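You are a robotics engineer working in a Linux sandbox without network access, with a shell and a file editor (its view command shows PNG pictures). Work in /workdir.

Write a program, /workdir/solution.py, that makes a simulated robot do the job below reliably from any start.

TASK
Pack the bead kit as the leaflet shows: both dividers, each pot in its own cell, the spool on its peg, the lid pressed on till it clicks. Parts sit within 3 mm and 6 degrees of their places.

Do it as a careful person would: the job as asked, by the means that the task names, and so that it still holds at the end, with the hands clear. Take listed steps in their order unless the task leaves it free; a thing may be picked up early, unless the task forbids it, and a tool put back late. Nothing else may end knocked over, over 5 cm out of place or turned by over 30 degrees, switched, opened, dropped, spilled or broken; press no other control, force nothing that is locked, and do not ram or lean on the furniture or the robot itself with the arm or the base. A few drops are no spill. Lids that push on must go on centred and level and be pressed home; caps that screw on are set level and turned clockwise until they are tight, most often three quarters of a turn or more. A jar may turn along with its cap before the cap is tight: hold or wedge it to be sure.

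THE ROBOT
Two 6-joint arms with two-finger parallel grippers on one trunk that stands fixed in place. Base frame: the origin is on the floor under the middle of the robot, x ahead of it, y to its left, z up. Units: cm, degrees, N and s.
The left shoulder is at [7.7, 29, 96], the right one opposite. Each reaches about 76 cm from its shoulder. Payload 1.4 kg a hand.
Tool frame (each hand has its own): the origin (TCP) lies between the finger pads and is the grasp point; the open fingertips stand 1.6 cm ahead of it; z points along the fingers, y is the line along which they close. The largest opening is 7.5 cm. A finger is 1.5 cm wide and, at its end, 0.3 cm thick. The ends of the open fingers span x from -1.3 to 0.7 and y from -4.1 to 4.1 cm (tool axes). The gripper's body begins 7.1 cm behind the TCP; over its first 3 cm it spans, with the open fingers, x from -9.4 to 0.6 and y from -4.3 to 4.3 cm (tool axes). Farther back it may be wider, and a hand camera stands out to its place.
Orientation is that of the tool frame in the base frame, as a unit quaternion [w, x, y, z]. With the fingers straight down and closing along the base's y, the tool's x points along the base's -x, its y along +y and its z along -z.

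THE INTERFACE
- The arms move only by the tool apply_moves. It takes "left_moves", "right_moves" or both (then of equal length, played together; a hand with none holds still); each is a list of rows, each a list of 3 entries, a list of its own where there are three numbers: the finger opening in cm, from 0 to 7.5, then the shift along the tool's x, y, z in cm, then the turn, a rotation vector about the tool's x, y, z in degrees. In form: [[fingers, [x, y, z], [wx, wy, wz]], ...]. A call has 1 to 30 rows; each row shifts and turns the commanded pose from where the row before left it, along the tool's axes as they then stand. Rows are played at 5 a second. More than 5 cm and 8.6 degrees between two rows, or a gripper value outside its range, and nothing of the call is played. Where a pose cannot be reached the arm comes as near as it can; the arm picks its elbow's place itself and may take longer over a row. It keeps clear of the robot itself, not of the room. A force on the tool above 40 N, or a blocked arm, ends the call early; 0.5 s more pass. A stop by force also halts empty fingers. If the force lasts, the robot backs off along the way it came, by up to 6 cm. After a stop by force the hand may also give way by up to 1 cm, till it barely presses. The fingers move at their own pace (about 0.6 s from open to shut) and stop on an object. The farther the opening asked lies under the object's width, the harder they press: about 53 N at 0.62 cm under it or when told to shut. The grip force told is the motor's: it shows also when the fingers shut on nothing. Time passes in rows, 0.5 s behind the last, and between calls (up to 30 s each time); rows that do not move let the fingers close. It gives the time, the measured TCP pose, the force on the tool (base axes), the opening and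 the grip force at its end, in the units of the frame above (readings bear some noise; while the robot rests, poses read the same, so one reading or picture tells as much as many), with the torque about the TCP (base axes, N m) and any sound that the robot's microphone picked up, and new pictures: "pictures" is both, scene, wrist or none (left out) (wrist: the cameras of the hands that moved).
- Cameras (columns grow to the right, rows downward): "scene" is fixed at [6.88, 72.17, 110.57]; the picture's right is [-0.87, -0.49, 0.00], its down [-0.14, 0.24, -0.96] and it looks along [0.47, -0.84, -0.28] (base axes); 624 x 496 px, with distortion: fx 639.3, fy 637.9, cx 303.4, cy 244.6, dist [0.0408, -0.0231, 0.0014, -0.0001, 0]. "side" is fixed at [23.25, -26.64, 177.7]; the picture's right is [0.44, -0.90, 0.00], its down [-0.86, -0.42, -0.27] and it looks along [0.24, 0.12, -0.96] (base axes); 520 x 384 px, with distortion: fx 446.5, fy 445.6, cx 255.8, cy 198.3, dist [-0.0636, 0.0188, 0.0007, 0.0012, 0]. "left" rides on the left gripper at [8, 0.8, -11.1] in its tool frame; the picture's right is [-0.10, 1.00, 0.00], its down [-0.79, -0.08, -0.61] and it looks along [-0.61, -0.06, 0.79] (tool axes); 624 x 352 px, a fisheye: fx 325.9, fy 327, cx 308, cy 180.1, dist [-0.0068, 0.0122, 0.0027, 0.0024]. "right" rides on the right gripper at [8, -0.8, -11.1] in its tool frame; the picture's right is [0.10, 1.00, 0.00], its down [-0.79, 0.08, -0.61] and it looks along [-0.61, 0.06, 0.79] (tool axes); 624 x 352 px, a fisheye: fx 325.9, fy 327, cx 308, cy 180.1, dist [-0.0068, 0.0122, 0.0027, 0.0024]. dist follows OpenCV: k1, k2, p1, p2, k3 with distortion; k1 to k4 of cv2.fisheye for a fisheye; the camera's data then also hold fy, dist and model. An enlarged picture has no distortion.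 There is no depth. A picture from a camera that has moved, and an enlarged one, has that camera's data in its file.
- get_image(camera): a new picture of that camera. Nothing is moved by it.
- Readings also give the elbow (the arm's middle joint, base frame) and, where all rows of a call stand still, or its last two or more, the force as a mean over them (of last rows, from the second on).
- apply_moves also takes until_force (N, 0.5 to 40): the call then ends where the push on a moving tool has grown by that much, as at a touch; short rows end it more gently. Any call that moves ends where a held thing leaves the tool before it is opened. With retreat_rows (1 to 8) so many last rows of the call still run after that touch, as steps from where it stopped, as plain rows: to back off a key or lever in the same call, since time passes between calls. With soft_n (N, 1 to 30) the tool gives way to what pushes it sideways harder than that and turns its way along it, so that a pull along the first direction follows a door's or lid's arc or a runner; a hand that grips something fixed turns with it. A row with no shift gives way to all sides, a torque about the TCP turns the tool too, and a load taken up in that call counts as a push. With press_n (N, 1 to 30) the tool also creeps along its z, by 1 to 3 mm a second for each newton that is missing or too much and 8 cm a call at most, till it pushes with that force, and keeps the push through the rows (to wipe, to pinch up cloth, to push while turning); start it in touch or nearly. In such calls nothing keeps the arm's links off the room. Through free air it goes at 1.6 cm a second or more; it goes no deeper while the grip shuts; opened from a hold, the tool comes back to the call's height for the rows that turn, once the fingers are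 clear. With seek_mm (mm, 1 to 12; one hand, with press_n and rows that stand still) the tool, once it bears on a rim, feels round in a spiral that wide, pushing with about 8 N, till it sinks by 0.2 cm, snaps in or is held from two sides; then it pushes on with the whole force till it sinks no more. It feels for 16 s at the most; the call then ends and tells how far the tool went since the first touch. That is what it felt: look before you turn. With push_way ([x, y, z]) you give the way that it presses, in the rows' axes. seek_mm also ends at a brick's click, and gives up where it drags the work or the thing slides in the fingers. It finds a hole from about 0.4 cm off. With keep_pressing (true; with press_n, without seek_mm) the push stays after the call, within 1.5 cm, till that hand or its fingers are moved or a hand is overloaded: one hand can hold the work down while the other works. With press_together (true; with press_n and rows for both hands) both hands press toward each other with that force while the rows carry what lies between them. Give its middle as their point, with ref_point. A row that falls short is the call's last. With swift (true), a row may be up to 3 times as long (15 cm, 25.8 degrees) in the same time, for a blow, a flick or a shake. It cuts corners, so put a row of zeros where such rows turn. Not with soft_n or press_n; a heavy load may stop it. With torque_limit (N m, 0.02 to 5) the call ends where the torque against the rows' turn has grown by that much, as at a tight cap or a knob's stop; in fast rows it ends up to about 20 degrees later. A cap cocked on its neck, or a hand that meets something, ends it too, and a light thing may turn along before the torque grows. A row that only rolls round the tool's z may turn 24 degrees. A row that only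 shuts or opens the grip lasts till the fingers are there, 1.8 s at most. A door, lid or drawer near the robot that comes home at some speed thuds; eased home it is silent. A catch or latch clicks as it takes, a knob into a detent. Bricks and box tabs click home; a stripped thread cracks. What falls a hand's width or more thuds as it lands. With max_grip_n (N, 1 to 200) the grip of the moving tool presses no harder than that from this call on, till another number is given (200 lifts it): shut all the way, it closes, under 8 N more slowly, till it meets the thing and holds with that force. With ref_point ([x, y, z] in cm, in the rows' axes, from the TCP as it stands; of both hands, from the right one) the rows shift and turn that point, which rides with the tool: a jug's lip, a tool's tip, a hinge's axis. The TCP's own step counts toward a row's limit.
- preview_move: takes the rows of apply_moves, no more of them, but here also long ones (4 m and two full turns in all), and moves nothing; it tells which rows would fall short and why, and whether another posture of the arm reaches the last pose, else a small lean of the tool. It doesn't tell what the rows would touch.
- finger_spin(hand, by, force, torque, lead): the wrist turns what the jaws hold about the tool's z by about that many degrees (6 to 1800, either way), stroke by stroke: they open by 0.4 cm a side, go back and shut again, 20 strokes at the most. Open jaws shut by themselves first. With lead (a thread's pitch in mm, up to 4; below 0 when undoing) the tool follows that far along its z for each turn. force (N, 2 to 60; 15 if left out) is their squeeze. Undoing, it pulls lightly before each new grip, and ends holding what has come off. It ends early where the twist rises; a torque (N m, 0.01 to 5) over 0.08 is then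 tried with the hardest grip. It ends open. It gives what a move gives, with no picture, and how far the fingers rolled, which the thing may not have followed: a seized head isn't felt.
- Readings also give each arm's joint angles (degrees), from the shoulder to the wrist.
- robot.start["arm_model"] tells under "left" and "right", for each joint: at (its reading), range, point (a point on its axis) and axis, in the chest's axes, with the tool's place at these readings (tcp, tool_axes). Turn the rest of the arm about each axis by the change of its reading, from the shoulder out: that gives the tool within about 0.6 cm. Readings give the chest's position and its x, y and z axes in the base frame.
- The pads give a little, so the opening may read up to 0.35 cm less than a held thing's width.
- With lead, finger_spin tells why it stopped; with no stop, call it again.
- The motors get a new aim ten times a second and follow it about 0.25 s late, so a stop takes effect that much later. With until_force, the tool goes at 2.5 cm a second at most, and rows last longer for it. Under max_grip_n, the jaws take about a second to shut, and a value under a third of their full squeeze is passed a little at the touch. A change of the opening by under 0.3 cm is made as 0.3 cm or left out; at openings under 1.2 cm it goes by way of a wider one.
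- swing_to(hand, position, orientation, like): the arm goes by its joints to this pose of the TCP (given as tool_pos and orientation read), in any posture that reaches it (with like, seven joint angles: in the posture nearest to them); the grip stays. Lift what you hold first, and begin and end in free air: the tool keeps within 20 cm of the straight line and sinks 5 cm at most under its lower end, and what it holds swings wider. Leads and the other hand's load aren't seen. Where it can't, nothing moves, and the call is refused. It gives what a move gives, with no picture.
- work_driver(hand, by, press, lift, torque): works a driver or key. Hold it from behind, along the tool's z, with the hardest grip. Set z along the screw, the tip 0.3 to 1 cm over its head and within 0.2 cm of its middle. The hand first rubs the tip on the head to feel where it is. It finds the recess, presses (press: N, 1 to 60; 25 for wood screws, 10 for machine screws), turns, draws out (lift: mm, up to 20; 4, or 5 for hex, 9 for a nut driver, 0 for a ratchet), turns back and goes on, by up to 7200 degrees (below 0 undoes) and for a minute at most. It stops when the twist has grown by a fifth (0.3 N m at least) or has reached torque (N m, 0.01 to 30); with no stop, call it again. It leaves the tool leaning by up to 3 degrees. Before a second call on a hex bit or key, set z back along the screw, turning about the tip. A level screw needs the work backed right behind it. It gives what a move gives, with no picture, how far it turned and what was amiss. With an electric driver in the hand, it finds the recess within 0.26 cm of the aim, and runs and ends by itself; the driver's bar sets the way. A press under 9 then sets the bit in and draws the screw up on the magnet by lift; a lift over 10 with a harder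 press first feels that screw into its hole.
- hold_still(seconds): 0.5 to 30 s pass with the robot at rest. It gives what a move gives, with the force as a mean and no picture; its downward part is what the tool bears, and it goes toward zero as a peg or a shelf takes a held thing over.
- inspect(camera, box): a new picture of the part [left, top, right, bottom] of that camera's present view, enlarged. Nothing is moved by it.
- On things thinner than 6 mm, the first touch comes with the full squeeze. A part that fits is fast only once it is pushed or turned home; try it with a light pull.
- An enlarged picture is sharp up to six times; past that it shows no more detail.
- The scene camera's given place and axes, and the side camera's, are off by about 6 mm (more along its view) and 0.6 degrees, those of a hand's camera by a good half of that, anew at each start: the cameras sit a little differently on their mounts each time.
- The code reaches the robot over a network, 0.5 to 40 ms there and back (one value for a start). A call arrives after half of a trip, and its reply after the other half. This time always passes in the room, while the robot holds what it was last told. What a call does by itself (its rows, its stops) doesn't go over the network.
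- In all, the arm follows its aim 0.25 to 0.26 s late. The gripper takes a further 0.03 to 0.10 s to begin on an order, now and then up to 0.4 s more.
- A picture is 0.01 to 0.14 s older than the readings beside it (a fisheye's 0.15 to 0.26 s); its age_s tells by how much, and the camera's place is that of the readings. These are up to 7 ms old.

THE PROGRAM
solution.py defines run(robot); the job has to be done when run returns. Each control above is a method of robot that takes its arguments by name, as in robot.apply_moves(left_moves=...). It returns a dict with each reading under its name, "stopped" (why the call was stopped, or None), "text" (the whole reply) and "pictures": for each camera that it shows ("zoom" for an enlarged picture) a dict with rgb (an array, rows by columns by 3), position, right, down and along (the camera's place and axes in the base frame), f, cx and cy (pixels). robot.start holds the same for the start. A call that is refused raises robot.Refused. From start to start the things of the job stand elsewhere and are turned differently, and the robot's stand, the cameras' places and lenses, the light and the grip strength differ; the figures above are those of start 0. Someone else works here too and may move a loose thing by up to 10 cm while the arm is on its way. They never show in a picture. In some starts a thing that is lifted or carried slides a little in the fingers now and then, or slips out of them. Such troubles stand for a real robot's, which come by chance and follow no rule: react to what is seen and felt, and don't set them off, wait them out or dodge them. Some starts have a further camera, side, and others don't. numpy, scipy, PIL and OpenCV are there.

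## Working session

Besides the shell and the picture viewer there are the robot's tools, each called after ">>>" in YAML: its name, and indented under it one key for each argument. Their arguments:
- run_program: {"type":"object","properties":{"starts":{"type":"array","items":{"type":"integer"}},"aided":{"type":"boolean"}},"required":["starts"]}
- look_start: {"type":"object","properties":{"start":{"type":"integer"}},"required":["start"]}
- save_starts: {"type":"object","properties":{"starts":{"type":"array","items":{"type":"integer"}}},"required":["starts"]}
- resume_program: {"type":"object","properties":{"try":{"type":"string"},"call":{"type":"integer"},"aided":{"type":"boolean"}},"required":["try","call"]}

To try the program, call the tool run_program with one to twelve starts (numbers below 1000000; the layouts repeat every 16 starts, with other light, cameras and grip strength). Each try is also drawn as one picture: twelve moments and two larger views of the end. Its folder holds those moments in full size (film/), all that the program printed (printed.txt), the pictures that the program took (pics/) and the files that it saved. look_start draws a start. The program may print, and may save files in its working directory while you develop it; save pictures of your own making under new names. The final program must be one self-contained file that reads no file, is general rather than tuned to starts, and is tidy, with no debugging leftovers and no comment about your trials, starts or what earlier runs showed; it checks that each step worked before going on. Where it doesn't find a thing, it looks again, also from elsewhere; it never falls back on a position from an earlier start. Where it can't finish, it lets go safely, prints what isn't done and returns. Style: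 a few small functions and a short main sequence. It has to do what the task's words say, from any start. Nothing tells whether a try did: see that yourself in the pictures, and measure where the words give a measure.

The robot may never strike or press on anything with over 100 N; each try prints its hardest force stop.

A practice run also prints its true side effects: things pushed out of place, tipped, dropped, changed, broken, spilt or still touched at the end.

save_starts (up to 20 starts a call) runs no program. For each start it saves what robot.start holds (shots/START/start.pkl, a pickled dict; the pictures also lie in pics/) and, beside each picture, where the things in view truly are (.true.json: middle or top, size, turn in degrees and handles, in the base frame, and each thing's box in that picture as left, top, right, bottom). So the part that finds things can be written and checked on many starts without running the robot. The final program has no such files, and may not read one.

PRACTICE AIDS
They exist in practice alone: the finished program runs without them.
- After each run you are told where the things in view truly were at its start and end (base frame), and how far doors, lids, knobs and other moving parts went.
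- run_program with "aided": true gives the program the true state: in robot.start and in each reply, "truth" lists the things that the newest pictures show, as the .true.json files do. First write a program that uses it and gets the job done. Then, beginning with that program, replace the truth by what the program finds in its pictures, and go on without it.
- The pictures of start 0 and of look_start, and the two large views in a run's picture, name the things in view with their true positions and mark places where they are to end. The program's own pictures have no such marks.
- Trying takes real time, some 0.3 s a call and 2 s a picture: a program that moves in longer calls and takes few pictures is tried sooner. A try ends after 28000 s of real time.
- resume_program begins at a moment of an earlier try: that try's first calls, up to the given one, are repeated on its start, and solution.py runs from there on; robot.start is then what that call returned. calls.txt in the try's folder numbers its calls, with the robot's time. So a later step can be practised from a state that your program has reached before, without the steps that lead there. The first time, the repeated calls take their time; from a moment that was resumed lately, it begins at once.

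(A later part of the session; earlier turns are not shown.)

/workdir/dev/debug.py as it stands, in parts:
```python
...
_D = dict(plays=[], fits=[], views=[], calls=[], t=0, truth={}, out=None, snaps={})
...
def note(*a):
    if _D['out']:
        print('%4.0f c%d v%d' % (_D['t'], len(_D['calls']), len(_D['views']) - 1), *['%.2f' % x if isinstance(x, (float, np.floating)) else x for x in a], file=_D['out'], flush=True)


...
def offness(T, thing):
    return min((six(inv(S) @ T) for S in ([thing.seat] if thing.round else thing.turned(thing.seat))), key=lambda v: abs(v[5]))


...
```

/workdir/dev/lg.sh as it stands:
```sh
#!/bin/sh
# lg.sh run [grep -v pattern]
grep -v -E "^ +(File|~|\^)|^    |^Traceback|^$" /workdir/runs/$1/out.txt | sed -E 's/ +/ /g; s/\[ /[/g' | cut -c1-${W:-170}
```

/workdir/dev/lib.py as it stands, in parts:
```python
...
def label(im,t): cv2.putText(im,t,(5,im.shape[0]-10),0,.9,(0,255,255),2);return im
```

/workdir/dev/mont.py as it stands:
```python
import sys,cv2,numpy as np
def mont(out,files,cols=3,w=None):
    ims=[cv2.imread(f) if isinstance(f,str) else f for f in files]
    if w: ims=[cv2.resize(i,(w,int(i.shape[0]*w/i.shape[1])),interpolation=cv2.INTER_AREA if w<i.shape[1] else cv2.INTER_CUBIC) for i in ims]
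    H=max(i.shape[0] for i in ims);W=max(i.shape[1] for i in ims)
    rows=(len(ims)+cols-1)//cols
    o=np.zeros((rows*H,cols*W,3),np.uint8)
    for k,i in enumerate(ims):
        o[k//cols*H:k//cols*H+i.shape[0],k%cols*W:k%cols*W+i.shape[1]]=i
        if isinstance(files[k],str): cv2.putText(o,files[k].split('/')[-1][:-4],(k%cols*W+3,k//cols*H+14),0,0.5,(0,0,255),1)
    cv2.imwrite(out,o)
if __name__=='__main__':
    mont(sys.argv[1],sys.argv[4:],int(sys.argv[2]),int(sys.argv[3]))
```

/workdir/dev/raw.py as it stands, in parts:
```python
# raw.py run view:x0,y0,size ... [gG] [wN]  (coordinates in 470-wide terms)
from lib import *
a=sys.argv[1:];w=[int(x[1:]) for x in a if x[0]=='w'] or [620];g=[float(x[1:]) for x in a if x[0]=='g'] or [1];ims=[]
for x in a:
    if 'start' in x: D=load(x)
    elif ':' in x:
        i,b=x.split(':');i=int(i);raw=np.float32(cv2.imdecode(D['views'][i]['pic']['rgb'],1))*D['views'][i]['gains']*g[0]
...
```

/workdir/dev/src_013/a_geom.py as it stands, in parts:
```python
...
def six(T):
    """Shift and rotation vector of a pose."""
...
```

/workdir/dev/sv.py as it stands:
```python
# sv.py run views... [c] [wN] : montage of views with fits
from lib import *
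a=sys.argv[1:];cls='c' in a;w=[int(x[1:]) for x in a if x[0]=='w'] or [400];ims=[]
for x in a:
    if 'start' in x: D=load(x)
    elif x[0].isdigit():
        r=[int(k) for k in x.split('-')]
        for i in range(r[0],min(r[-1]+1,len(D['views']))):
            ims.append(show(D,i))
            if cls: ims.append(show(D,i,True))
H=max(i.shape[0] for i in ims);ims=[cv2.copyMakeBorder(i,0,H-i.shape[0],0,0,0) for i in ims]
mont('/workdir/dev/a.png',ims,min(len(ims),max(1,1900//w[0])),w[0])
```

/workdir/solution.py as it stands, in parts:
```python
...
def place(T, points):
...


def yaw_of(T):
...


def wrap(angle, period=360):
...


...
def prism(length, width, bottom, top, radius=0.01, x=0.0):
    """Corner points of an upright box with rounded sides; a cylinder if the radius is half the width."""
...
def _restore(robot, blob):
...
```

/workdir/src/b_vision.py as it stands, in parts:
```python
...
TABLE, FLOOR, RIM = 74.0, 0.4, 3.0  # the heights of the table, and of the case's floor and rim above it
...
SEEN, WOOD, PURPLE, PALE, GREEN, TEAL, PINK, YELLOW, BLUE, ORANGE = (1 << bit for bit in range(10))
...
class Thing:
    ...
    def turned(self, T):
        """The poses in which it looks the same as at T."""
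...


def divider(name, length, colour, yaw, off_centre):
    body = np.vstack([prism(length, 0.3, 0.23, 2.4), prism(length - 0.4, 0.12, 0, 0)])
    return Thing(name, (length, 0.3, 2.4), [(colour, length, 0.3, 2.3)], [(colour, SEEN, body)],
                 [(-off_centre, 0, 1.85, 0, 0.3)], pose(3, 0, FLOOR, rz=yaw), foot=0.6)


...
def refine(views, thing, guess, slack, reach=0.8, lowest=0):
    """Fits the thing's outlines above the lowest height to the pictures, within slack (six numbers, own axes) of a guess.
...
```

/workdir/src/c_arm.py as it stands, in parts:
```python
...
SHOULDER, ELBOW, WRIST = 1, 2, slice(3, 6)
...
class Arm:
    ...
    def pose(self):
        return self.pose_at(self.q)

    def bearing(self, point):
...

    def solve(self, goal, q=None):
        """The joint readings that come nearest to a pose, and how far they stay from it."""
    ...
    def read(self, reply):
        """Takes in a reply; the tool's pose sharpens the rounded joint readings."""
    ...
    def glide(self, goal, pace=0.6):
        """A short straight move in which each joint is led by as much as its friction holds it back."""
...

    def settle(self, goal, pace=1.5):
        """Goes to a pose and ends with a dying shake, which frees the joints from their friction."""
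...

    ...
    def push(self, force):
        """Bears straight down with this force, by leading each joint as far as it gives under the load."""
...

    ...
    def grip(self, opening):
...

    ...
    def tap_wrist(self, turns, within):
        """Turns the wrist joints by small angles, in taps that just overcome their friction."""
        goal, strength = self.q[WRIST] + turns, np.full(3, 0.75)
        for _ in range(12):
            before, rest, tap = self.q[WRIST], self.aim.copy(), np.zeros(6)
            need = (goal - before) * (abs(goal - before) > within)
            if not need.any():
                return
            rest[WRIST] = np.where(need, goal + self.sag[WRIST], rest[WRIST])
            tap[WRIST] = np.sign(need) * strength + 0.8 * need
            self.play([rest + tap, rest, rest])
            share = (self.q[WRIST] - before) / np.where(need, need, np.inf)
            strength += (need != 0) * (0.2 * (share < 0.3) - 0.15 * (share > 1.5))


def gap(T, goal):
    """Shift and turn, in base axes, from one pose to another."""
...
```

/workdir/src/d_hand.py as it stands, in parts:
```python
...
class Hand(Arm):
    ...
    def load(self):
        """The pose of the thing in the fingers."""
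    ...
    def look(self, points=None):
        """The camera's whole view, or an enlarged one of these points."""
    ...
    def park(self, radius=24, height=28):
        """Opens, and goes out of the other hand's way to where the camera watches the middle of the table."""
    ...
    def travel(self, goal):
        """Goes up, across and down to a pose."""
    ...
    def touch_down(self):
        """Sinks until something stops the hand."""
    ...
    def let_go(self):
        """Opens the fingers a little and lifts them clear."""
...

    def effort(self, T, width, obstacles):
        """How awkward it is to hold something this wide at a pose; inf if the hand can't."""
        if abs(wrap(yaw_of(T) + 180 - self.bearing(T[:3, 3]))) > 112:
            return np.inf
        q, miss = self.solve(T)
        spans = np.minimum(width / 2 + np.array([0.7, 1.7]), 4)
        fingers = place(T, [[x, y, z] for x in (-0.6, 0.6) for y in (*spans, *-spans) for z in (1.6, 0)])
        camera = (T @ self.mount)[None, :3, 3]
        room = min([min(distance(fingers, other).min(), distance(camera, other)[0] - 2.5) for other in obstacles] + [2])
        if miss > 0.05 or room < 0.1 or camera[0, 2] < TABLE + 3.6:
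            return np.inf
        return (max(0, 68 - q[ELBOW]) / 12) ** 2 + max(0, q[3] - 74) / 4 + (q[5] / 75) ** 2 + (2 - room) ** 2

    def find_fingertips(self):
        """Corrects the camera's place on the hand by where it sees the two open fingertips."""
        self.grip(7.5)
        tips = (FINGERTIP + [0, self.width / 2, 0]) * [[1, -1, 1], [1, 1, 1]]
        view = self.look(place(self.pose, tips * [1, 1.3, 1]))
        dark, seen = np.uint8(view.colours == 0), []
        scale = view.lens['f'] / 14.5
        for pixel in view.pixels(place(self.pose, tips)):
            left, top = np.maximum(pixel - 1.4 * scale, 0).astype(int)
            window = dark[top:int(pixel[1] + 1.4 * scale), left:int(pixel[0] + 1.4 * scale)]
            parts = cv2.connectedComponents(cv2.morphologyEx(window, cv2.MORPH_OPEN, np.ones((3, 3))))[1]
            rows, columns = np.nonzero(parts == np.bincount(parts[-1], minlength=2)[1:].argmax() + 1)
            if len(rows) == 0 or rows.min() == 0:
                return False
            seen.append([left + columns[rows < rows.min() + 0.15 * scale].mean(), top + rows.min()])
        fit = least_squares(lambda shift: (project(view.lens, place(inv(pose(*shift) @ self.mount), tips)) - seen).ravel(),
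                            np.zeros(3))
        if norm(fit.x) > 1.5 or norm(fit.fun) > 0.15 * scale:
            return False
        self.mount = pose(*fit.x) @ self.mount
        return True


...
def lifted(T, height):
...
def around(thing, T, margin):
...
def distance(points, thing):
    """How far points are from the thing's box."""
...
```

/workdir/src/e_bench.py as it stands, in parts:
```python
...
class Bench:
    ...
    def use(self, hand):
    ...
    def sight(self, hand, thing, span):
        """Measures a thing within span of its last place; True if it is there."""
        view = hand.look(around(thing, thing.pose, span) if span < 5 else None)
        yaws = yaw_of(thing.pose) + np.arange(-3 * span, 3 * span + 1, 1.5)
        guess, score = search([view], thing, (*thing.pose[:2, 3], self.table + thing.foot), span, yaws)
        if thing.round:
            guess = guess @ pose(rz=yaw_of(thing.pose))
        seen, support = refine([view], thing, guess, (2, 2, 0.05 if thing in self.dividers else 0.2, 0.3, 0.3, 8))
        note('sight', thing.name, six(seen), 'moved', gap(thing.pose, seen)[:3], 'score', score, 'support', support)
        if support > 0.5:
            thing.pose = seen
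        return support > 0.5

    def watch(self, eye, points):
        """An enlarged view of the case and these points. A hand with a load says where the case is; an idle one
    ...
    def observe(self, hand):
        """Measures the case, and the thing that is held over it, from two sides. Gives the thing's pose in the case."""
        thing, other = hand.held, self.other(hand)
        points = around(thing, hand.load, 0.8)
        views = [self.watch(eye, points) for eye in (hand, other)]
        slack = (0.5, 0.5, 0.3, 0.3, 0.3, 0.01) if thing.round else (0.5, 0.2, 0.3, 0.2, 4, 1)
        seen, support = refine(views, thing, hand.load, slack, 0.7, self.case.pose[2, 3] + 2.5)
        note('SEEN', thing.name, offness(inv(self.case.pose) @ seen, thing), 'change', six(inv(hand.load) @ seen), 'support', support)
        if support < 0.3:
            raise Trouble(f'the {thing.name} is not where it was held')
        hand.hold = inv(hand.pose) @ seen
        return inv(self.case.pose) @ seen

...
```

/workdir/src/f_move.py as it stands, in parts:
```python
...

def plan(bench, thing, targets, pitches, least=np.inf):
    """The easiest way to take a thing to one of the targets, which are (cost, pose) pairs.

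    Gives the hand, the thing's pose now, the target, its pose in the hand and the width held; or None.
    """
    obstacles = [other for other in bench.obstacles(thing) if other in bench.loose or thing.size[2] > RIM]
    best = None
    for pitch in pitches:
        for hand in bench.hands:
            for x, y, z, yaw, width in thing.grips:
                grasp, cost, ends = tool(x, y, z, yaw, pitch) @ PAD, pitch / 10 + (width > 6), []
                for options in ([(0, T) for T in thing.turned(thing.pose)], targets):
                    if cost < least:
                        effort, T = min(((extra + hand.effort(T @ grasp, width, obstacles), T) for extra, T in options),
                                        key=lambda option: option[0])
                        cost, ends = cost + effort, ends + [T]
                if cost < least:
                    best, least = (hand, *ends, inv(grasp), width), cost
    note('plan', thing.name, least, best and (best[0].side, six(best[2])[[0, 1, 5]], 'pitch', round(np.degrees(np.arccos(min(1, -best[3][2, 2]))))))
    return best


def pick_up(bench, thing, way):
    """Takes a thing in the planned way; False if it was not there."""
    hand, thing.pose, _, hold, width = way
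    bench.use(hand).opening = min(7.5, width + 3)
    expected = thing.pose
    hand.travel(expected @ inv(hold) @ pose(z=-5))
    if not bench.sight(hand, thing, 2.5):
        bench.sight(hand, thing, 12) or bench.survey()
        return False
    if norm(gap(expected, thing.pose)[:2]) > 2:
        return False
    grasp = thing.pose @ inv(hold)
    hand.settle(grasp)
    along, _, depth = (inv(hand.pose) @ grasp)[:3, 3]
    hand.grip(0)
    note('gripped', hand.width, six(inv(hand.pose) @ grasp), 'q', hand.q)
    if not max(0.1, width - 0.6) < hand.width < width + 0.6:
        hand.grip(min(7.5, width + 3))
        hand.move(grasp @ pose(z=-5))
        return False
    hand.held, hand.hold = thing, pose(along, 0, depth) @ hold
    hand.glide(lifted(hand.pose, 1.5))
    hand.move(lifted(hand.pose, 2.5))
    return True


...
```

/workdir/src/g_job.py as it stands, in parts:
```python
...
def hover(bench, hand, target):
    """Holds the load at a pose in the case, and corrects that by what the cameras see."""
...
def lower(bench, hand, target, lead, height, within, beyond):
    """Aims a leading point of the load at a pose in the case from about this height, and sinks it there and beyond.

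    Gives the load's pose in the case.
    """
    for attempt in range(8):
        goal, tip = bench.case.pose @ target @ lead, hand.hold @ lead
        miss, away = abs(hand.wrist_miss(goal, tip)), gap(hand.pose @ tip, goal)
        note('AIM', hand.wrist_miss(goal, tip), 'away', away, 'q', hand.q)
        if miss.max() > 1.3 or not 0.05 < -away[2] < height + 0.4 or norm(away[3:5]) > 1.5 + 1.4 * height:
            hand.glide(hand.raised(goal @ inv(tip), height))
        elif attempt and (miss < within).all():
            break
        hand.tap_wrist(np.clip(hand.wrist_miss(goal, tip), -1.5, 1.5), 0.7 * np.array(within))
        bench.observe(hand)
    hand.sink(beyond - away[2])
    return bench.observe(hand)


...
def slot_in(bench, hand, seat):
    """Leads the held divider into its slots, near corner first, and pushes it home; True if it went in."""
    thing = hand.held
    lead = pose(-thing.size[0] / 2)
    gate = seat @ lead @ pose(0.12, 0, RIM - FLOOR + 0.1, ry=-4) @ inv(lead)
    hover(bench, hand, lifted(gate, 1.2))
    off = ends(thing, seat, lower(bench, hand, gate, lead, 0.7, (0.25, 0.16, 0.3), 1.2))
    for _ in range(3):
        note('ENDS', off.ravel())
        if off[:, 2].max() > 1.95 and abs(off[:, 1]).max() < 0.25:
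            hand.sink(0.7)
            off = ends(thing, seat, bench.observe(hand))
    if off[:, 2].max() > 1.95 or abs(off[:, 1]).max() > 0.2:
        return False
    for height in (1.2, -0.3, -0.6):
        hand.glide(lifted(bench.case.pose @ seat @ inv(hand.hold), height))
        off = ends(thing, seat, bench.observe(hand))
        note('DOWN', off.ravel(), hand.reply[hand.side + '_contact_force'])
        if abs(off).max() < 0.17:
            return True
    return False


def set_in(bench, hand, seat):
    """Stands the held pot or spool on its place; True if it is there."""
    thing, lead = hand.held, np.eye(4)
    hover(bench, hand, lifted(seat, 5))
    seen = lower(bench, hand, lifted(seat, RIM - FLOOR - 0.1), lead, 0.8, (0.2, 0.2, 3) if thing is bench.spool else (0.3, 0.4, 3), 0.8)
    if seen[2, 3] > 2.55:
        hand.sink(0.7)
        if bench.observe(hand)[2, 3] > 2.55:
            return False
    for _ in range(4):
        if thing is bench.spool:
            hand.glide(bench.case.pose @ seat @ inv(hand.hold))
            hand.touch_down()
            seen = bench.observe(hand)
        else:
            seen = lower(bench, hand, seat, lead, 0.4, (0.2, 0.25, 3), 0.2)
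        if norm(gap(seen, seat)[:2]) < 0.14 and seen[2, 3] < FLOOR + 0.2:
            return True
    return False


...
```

View /workdir/dev/a.png

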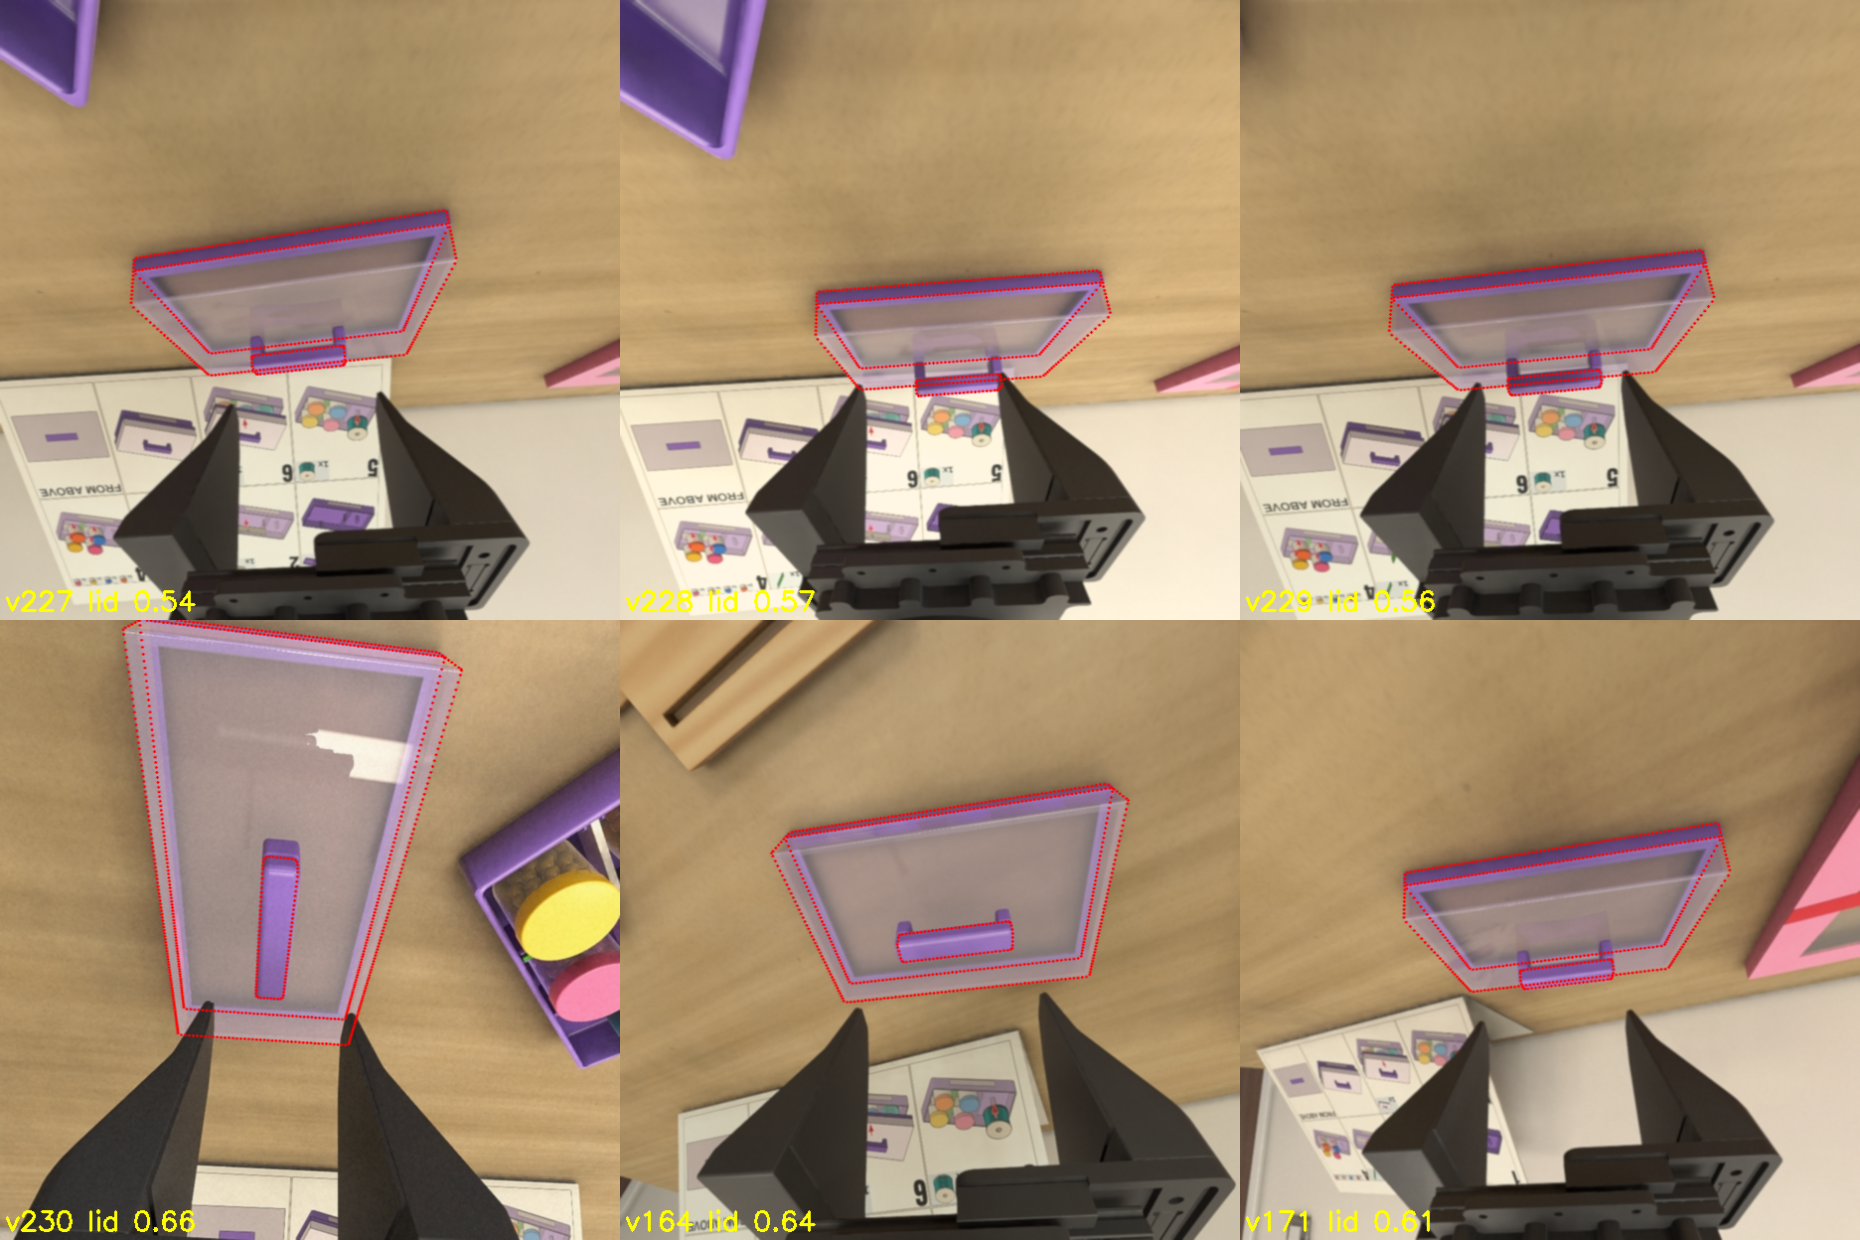

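```bash
cd /workdir; python3 - <<'EOF'
def sub(p,a,b):
    s=open(p).read(); assert a in s,(p,a); open(p,'w').write(s.replace(a,b))
sub('src/b_vision.py',"""[(colour, length, 0.3, 2.3)], [(colour, SEEN, body)],
                 [(-off_centre""","""[(colour, length, 0.3, 2.3)],
                 [(colour, SEEN, body), (colour, SEEN, prism(length, 0.3, 2.4, 2.4))], [(-off_centre""")
sub('src/e_bench.py',"(0.5, 0.2, 0.3, 0.2, 4, 1)","(0.5, 0.05, 0.3, 0.03, 4, 0.15)")
sub('src/e_bench.py',"""        seen, support = refine([view], thing, guess, (2, 2, 0.05 if thing in self.dividers else 0.2, 0.3, 0.3, 8))
""","""        if thing in self.dividers:
            seen, support = refine([view], thing, guess, (2, 2, 0.05, 0.1, 0.1, 8), 0.5, guess[2, 3] + 2.2)
        else:
            seen, support = refine([view], thing, guess, (2, 2, 0.2, 0.3, 0.3, 8))
""")
sub('src/e_bench.py',"""        if support > 0.5:
            thing.pose = seen
        return support > 0.5
""","""        if score + support > 0.85:
            thing.pose = seen
        return score + support > 0.85
""")
sub('src/c_arm.py',"""        goal, strength = self.q[WRIST] + turns, np.full(3, 0.75)
        for _ in range(12):
            before, rest, tap = self.q[WRIST], self.aim.copy(), np.zeros(6)
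""","""        goal, strength, rest = self.q[WRIST] + turns, np.full(3, 0.75), self.q + self.sag
        for _ in range(12):
            before, rest, tap = self.q[WRIST], rest.copy(), np.zeros(6)
""")
s=open('src/d_hand.py').read()
a=s.index("    def effort(");b=s.index("    def find_fingertips")
s=s[:a]+'''    def effort(self, T, opening, obstacles):
        """How awkward a pose is with the fingers this far apart; inf if the hand can't take it."""
        if abs(wrap(yaw_of(T) + 180 - self.bearing(T[:3, 3]))) > 112:
            return np.inf
        q, miss = self.solve(T)
        fingers = place(T, [[x, side * (opening / 2 + 0.35), z] for side in (-1, 1)
                            for x, z in ((-0.7, 1.6), (0, 1.6), (0.7, 1.6), (-1.3, 0.5), (0, 0.5), (0.7, 0.5))])
        camera = (T @ self.mount)[None, :3, 3]
        room = min([min(distance(fingers, other).min(), distance(camera, other)[0] - 2.5) for other in obstacles] + [2])
        if miss > 0.05 or room < 0.15 or camera[0, 2] < TABLE + 3.6:
            return np.inf
        return (max(0, 68 - q[ELBOW]) / 12) ** 2 + max(0, q[3] - 74) / 4 + (q[5] / 75) ** 2 + 1.5 / room - 0.75

'''+s[b:]
open('src/d_hand.py','w').write(s)
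sub('src/f_move.py',"""                for options in ([(0, T) for T in thing.turned(thing.pose)], targets):
                    if cost < least:
                        effort, T = min(((extra + hand.effort(T @ grasp, width, obstacles), T) for extra, T in options),
""","""                for options, opening in (([(0, T) for T in thing.turned(thing.pose)], spread(thing, width)), (targets, width + 0.8)):
                    if cost < least:
                        effort, T = min(((extra + hand.effort(T @ grasp, opening, obstacles), T) for extra, T in options),
""")
sub('src/f_move.py','''def plan(''','''def spread(thing, width):
    """How far the fingers open to take a thing; in the case there is little room."""
    return min(7.5, width + (1.2 if thing.foot == FLOOR else 3))


def plan(''')
sub('src/f_move.py',"bench.use(hand).opening = min(7.5, width + 3)","bench.use(hand).opening = spread(thing, width)")
sub('src/f_move.py',"hand.grip(min(7.5, width + 3))","hand.grip(spread(thing, width))")
sub('src/f_move.py',"""    hand.settle(grasp)
""","""    hand.settle(grasp @ pose(z=-2.7))
    for _ in range(3):
        hand.glide(grasp)
        if norm(gap(hand.pose, grasp)[:3]) < 0.35:
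            break
""")
sub('src/g_job.py',"pose(0.12, 0, RIM - FLOOR + 0.1, ry=-4)","pose(0.2, 0, RIM - FLOOR + 0.1, ry=-2.5)")
sub('src/g_job.py',"not 0.05 < -away[2] < height + 0.4","not 0.15 < -away[2] < height + 0.4")
sub('src/g_job.py',"lower(bench, hand, seat, lead, 0.4, (0.2, 0.25, 3), 0.2)","lower(bench, hand, seat, lead, 0.65, (0.2, 0.25, 3), 0.1)")
sub('src/g_job.py',"""        if thing is bench.spool:
            hand.glide(bench.case.pose @ seat @ inv(hand.hold))
            hand.touch_down()
            seen = bench.observe(hand)
""","""        if thing is bench.spool:
            hand.glide(lifted(bench.case.pose @ seat @ inv(hand.hold), -0.3))
            seen = bench.observe(hand)
""")
sub('src/g_job.py',"if norm(gap(seen, seat)[:2]) < 0.14 and","if norm(gap(seen, seat)[:2]) < (0.25 if thing is bench.spool else 0.14) and")
EOF
cat > dev/rs.py <<'EOF'
# rs.py run label-substring [body-file]: builds solution.py that resumes from that snapshot
import sys,pickle,glob,base64,os,zlib
D=pickle.load(open(glob.glob(f'/workdir/runs/*{sys.argv[1]}/log.pkl')[-1],'rb'))
call,(label,blob)=[(c,s) for c,s in D['snaps'].items() if sys.argv[2] in s[0] or sys.argv[2]==str(c)][0]
body=open(sys.argv[3]).read() if len(sys.argv)>3 else ''
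fn=label.split()[0]
open('/tmp/resume.py','w').write(body+f'''

import base64, zlib
def run(robot):
    bench, args = _restore(robot, zlib.decompress(base64.b64decode({base64.b64encode(zlib.compress(blob))!r})))
    {fn}(bench, *args)
''')
os.system('/workdir/build.sh /tmp/resume.py');print(label,call)
EOF
python3 dev/rs.py 015_start19 put_on; tail -3 runs/015_start19/calls.txt | cut -c1-200; head -3 runs/015_start19/calls.txt | cut -c1-200
```

```text
put_on  661
659 959.8 s apply_moves
660 961.3 s apply_moves
661 962.6 s apply_moves
1 6.6 s apply_moves
2 7.3 s apply_moves
3 13.5 s apply_moves
```

```bash
cd /workdir; cat > dev/l1.py <<'EOF'

def see_lid(bench, hand):
    lid, other, views = hand.held, bench.other(hand), []
    for post in sorted([(24, 28), (46, 20)], key=lambda post: abs(post[0] - norm(other.pose[:2, 3] - other.base))):
        other.park(*post)
        views.append(bench.watch(other, around(lid, hand.load, 0.8)))
    seen, support = refine(views, lid, hand.load, (1, 1, 1, 1, 1, 2), 1.0)
    rel = inv(bench.case.pose) @ seen
    t = _D['truth']; c, l = t['case'], t['lid']
    true = inv(pose(*c['centre'][:2], c['centre'][2] - 1.5, rz=c['yaw'])) @ pose(*l['centre'][:2], l['centre'][2] - 2.7, rz=l['yaw'])
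    note('LID', offness(rel, lid), 'true', offness(true, lid)[[0, 1, 2, 5]], l.get('tilt'), 'change', six(inv(hand.load) @ seen), support)
    bench.case.pose = hand.load @ inv(rel)
    return rel


def put_on(bench, hand, seat):
    lid = hand.held
    hand.travel(lifted(bench.case.pose @ seat @ inv(hand.hold), 6))
    seen, support = refine([hand.look(around(lid, hand.load, 0.8))], lid, hand.load, (0.5, 0.3, 0.2, 1, 1, 2), 0.6)
    note('hold', six(inv(hand.load) @ seen), support)
    hand.hold = inv(hand.pose) @ seen
    bench.observe = lambda hand: see_lid(bench, hand)
    hover(bench, hand, lifted(seat, 3.4))
    lower(bench, hand, lifted(seat, 0.9), np.eye(4), 0.7, (0.2, 0.2, 0.25), 0.6)
    for force in (5, 10, 15, 20, 25, 30):
        hand.push(force)
        note('PUSH', force, offness(inv(bench.case.pose) @ hand.load, lid), hand.reply[hand.side + '_contact_force'])
        if force in (10, 20, 30):
            bench.observe(hand)
    hand.let_go()
    for h in bench.hands:
        h.park()
        h.look(around(bench.case, lifted(bench.case.pose, 2), 3))
EOF
python3 dev/rs.py 015_start19 put_on dev/l1.py
```

```text
put_on  661
```

>>> resume_program:
  try: "015_start19"
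  call: 661
  aided: true

```text
start 19: the program ran to its end; ended at 1091 s after 79 calls; force stops 0; side effects: kit lid is still touched; picture: runs/016_start19/film.png
truly, at the start (base frame, cm): purple bead case middle [47.2, 1.9, 75.5], turned -122.0 degrees; long divider middle [41.7, 23.5, 75.8], turned -90.0 degrees; short divider middle [46.7, 23.5, 75.8], turned -90.0 degrees; pink bead pot middle [45.1, -18.5, 76.1], turned 68.0 degrees; yellow bead pot middle [42.0, -25.3, 76.1], turned 5.0 degrees; blue bead pot middle [53.7, -23.6, 76.1], turned 95.0 degrees; orange bead pot middle [44.3, -39.0, 76.1], turned -68.0 degrees; elastic cord spool middle [35.7, -34.4, 76.0], turned -3.0 degrees; clear case lid middle [63.0, 11.2, 76.7], turned 96.0 degrees
truly, at the end (base frame, cm): purple bead case middle [42.2, 2.4, 75.5], turned -131.0 degrees; long divider middle [40.3, 0.1, 75.6], turned 49.0 degrees; short divider middle [40.3, 0.2, 75.6], turned -41.0 degrees; pink bead pot middle [43.8, 0.6, 76.5], turned 176.0 degrees; yellow bead pot middle [40.3, -3.2, 76.5], turned 55.0 degrees; blue bead pot middle [40.4, 3.6, 76.5], turned 95.0 degrees; orange bead pot middle [37.0, -0.3, 76.5], turned -53.0 degrees; elastic cord spool middle [45.6, 6.2, 76.4], turned 62.0 degrees; clear case lid middle [42.3, 2.3, 79.6], turned 48.0 degrees; pink window lid middle [70.7, 56.5, 76.2], turned -90.0 degrees; gift box middle [45.2, 55.5, 76.0], turned -90.0 degrees; leaflet middle [82.1, 0.0, 87.3], turned -90.0 degrees
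n.py", line 1054, in see_lid
    views.append(bench.watch(other, around(lid, hand.load, 0.8)))
                 ~~~~~~~~~~~^^^^^^^^^^^^^^^^^^^^^^^^^^^^^^^^^^^^
  File "solution.py", line 722, in watch
    raise Trouble('the case is not where it was')
<run_path>.Trouble: the case is not where it was
```

```bash
cd /workdir; W=170 dev/lg.sh 016_start19 | cut -d' ' -f2-; cd dev; python3 sv.py 016_start19 0-2 9-14 w620
```

```text
0 c0 v-1 SNAP put_on 
968 c3 v0 hold [-0.16 -0.03 0.09 -0.75 0.76 -0.08] 0.59
972 c6 v1 case left [-0.27 0.52 -0.68 -0.25 0.73 0.44] support 0.71
978 c8 v2 case left [0.39 1.01 0.22 0.30 -0.37 2.00] support 0.51
978 c8 v2 LID [-0.18 -0.40 3.40 0.59 -0.43 -0.29] true [-0.16 -0.27 3.50 -0.00] 1 change [-0.26 -0.39 -0.05 0.58 -0.26 -0.18] 0.42
982 c9 v2 AIM [-1.79 0.13 0.08] away [0.14 0.06 -1.97 0.62 -0.30 -0.10] q [45.21 49.82 61.41 51.81 90.28 -4.70]
987 c14 v3 case left [0.46 0.62 0.28 0.21 0.84 -0.39] support 0.67
992 c16 v4 case left [-0.00 0.14 -0.54 0.27 0.83 0.42] support 0.74
992 c16 v4 LID [0.31 0.23 1.70 0.77 -0.99 0.21] true [0.30 0.26 1.80 -0.00] 1 change [0.03 0.16 0.07 0.43 -0.02 0.13] 0.34
992 c16 v4 AIM [-0.09 0.73 0.08] away [-0.04 -0.40 -0.80 -1.24 0.12 -0.23] q [44.96 49.37 65.10 47.02 89.54 -4.80]
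997 c21 v5 case left [-0.04 0.33 -0.43 0.59 0.96 0.53] support 0.72
c23 v6 case left [-1.10 -3.23 -1.35 0.81 0.43 1.31] support 0.58
c23 v6 LID [0.38 0.12 1.85 0.38 -1.73 0.98] true [0.36 0.05 1.90 -0.00] 1 change [0.01 0.14 0.10 0.38 -0.68 0.86] 0.39
c23 v6 AIM [-0.06 0.68 0.90] away [-0.17 -0.38 -0.95 -1.50 0.90 -1.01] q [45.02 49.36 64.98 47.01 90.30 -4.79]
c29 v7 case left [0.27 1.43 0.65 0.92 0.65 0.31] support 0.59
c31 v8 case left [-0.09 0.49 -0.37 1.35 0.78 1.54] support 0.73
c31 v8 LID [0.74 -0.22 2.02 -0.04 -1.80 -0.91] true [0.70 -0.19 2.10 -1.00] 2 change [-0.02 0.01 -0.17 0.21 0.55 -0.60] 0.37
c31 v8 AIM [0.58 -0.49 -0.79] away [-0.65 -0.41 -1.12 -1.29 1.29 0.86] q [44.90 49.32 64.32 47.00 91.11 -3.77]
c35 v9 case left [-0.14 0.49 -0.49 1.11 1.35 0.84] support 0.70
c37 v10 case left [0.20 1.56 0.61 0.89 1.65 0.16] support 0.63
c37 v10 LID [0.12 -0.13 1.47 -0.04 -0.73 -0.31] true [0.13 -0.15 1.60 -1.00] 1 change [-0.06 -0.09 -0.06 -0.04 0.18 -0.32] 0.42
c37 v10 AIM [-0.20 -0.32 -0.24] away [-0.16 -0.01 -0.57 -0.51 0.53 0.29] q [45.07 49.31 65.45 46.79 91.01 -4.49]
c46 v11 case left [-0.70 -2.27 -0.92 0.78 0.81 0.59] support 0.57
c48 v12 case left [-0.19 0.36 -0.54 0.93 1.46 0.52] support 0.69
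c48 v12 LID [0.56 0.01 1.84 0.16 -1.83 0.55] true [0.49 -0.11 1.80 -0.00] 2 change [0.27 0.19 0.24 -0.02 -0.69 0.58] 0.38
c48 v12 AIM [0.32 0.36 0.53] away [-0.37 -0.44 -0.93 -1.43 1.14 -0.59] q [44.92 49.17 65.41 46.60 90.67 -4.88]
c52 v13 case left [-0.12 0.73 -0.31 1.42 0.94 1.11] support 0.70
c54 v14 case left [-0.89 -2.46 -0.98 0.93 0.24 0.79] support 0.53
c54 v14 LID [0.31 -0.11 1.85 -0.13 -1.94 0.60] true [0.34 -0.24 1.90 -1.00] 1 change [-0.11 -0.11 -0.04 -0.05 -0.42 0.73] 0.39
c54 v14 AIM [-0.13 0.01 0.66] away [-0.29 -0.17 -0.95 -1.29 1.43 -0.65] q [44.99 49.15 65.33 46.97 91.07 -4.19]
c61 v15 case left [-0.93 -2.71 -1.04 1.11 0.06 1.36] support 0.56
c63 v16 case left [-0.05 0.57 -0.36 1.67 0.65 1.82] support 0.69
c63 v16 LID [0.32 -0.02 1.89 0.14 -1.85 -0.43] true [0.27 -0.16 1.90 -2.00] 1 change [-0.01 0.11 -0.00 0.11 0.14 -0.14] 0.37
c63 v16 AIM [-0.14 -0.01 -0.39] away [-0.23 -0.24 -0.99 -1.43 1.21 0.38] q [44.88 49.12 65.29 46.97 91.07 -3.39]
c67 v17 case left [-0.13 0.65 -0.35 1.68 0.79 1.66] support 0.72
c69 v18 case left [-0.30 1.38 0.46 1.42 1.50 1.11] support 0.64
c69 v18 LID [0.25 -0.19 1.72 0.02 -1.39 -0.68] true [0.27 -0.16 1.90 -1.00] 1 change [-0.08 -0.13 -0.14 -0.18 0.53 -0.63] 0.44
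c72 v19 case left [0.08 0.71 0.22 1.10 1.08 0.25] support 0.50
c74 v20 case left [-0.14 0.40 -0.52 1.11 1.07 1.07] support 0.71
c74 v20 LID [-0.09 -0.14 0.77 0.15 -0.20 -0.74] true [-0.01 -0.14 0.90 -1.00] 0 change [0.08 -0.02 0.08 0.02 -0.11 -0.10] 0.39
c75 v20 PUSH 5 [-0.03 -0.04 0.70 0.55 -0.29 -0.74] [2.6, 2.7, 3.6]
c76 v20 PUSH 10 [-0.06 0.14 0.50 0.98 -0.25 -0.68] [-2.8, -3.5, 5.5]
c77 v21 case left [-0.03 0.45 -0.45 1.21 0.97 0.93] support 0.72
c79 v22 case left [-0.14 -0.01 0.49 1.47 1.13 0.16] support 0.17
c79 v22 Traceback (most recent call last):
the case is not where it was
c79 v22 end
```

View /workdir/dev/a.png

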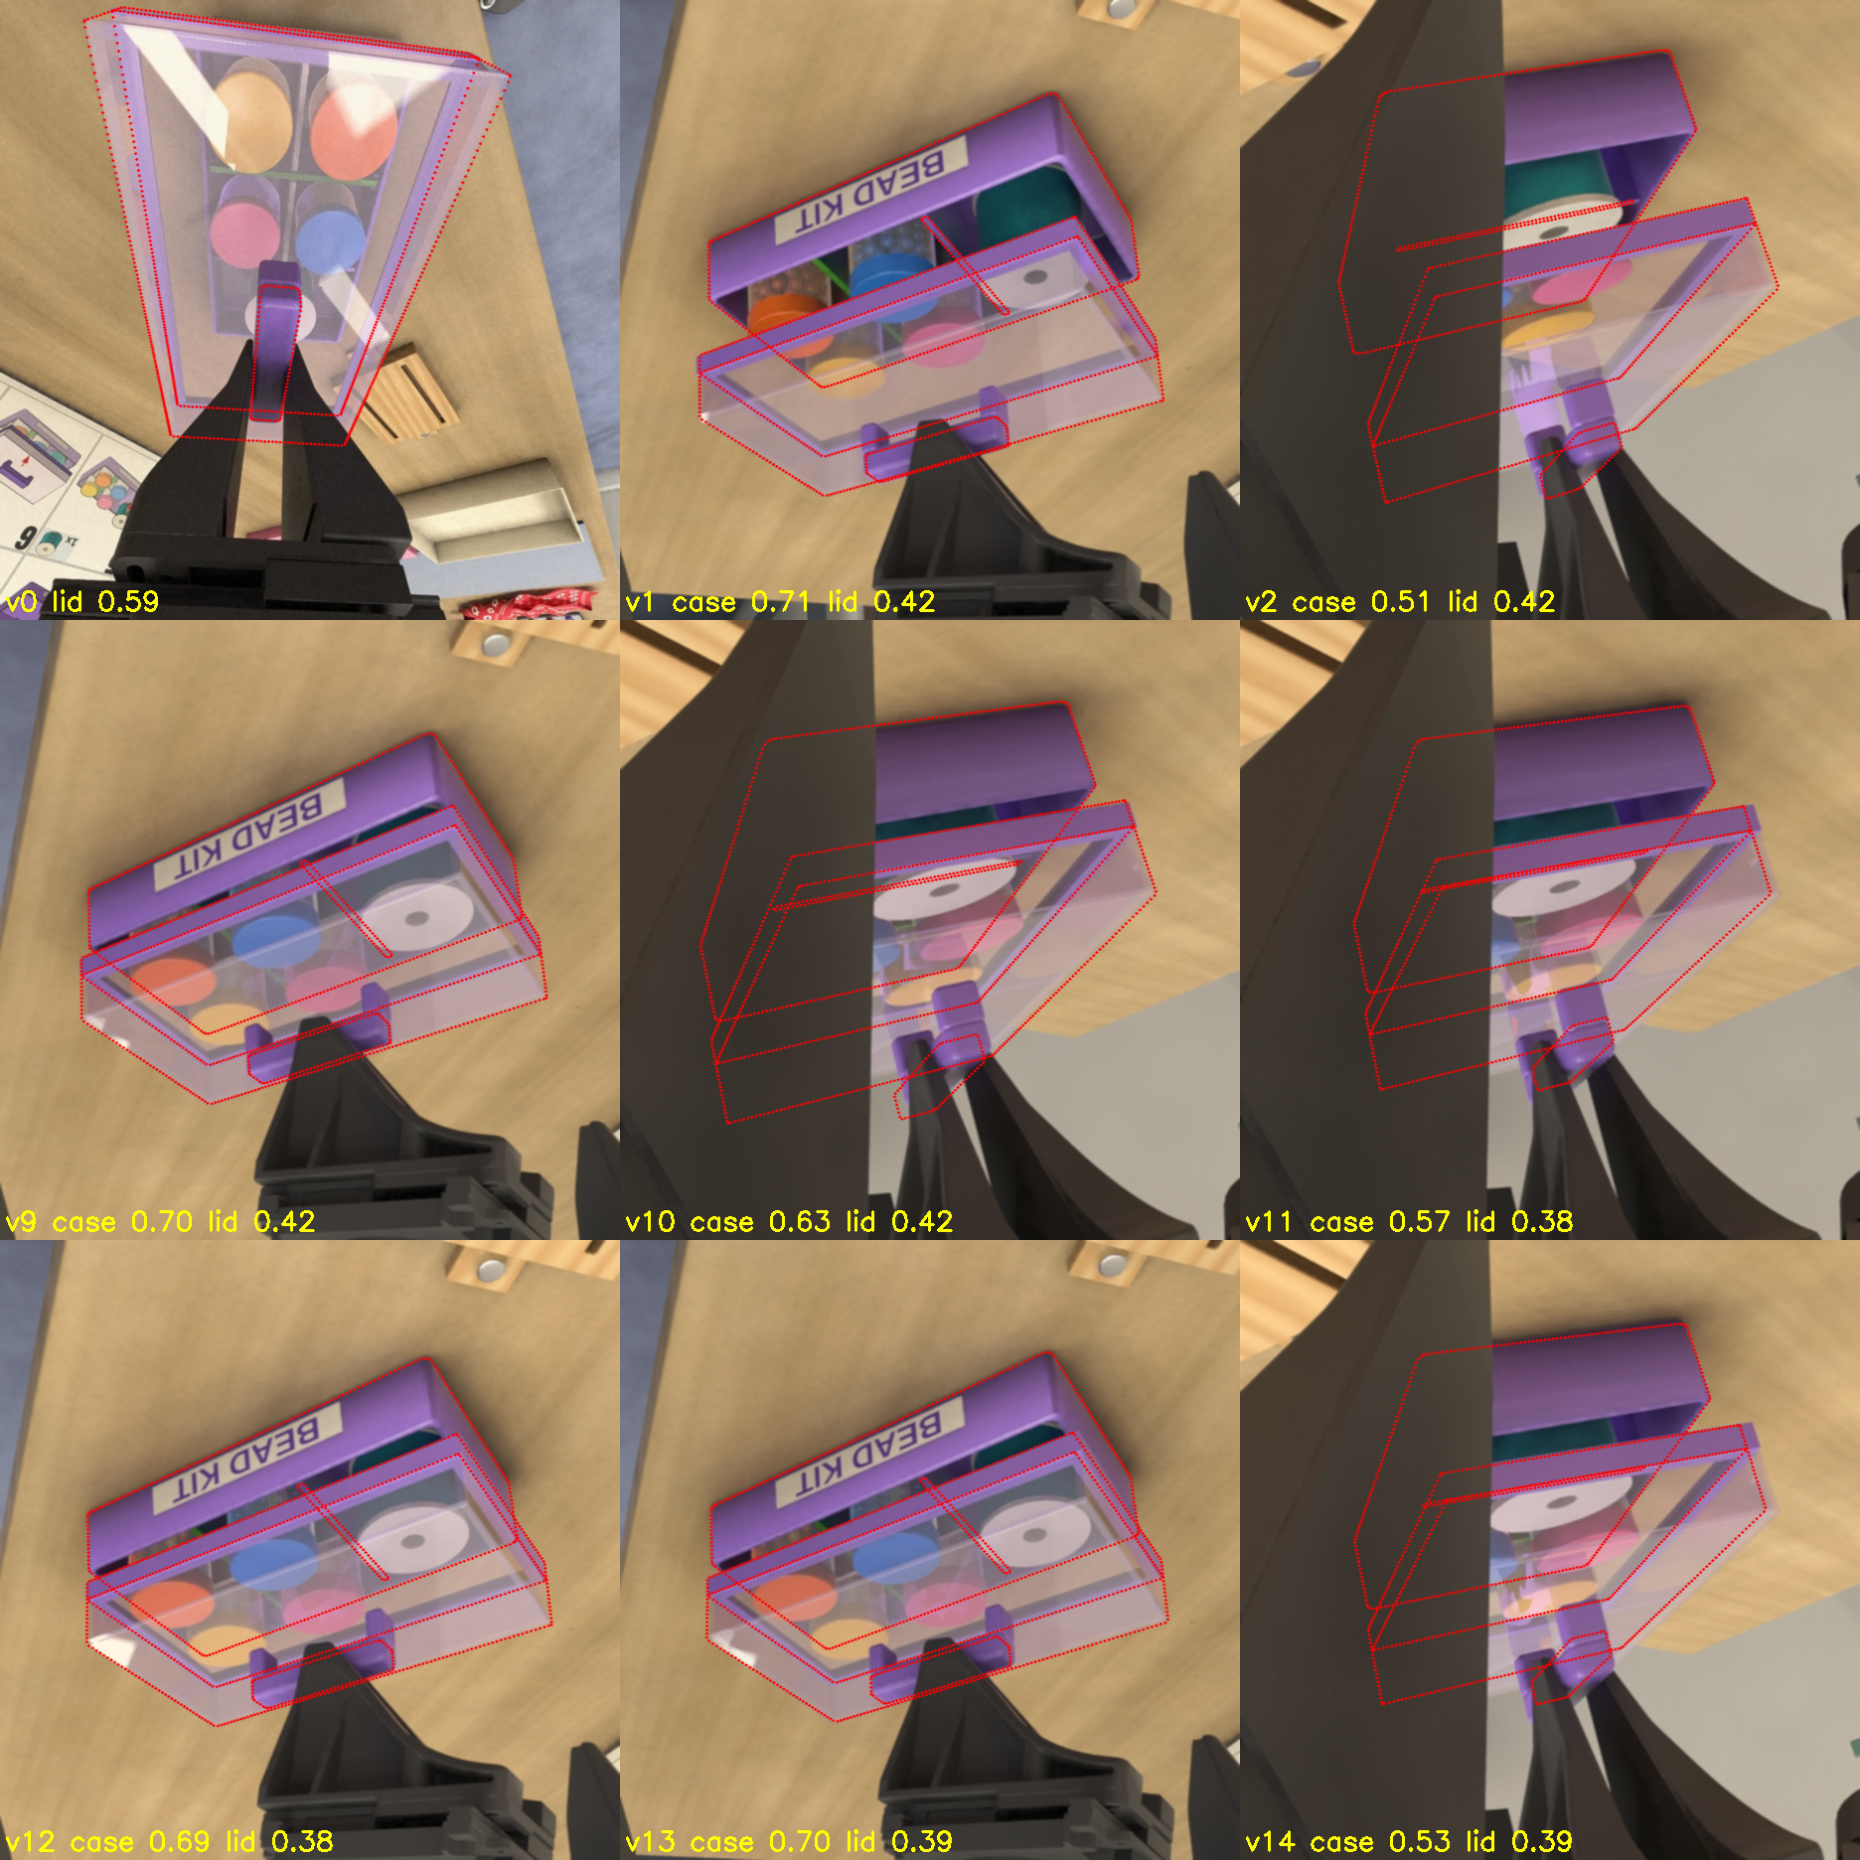

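```bash
cd /workdir; ls runs/016_start19 runs/016_start19/film | tr '\n' ' '; python3 - <<'EOF'
import sys;sys.path.insert(0,'dev')
from lib import *
D=load('016_start19');print(D['truth']['lid']);print(D['truth']['case'])
EOF
cd dev; python3 raw.py 016_start19 21:0,0,470 21:40,170,150 21:290,80,150 w620 g1.3
```

```text
runs/016_start19: calls.txt film film.png log.pkl out.txt pics printed.txt solution.py  runs/016_start19/film: 00_0s.png 01_38s.png 02_81s.png 03_124s.png 04_183s.png 05_261s.png 06_365s.png 07_511s.png 08_708s.png 09_830s.png 10_972s.png 11_1091s.png {'name': 'clear case lid', 'centre': [42.3, 2.3, 79.6], 'size': [17.2, 10.0, 5.4], 'yaw': 48.0, 'tilt': 1, 'foot_top_z': [76.8, 82.4]}
{'name': 'purple bead case', 'centre': [42.2, 2.4, 75.5], 'size': [16.6, 9.4, 3.0], 'yaw': -131.0, 'tilt': 0, 'foot_top_z': [74.0, 77.0]}
```

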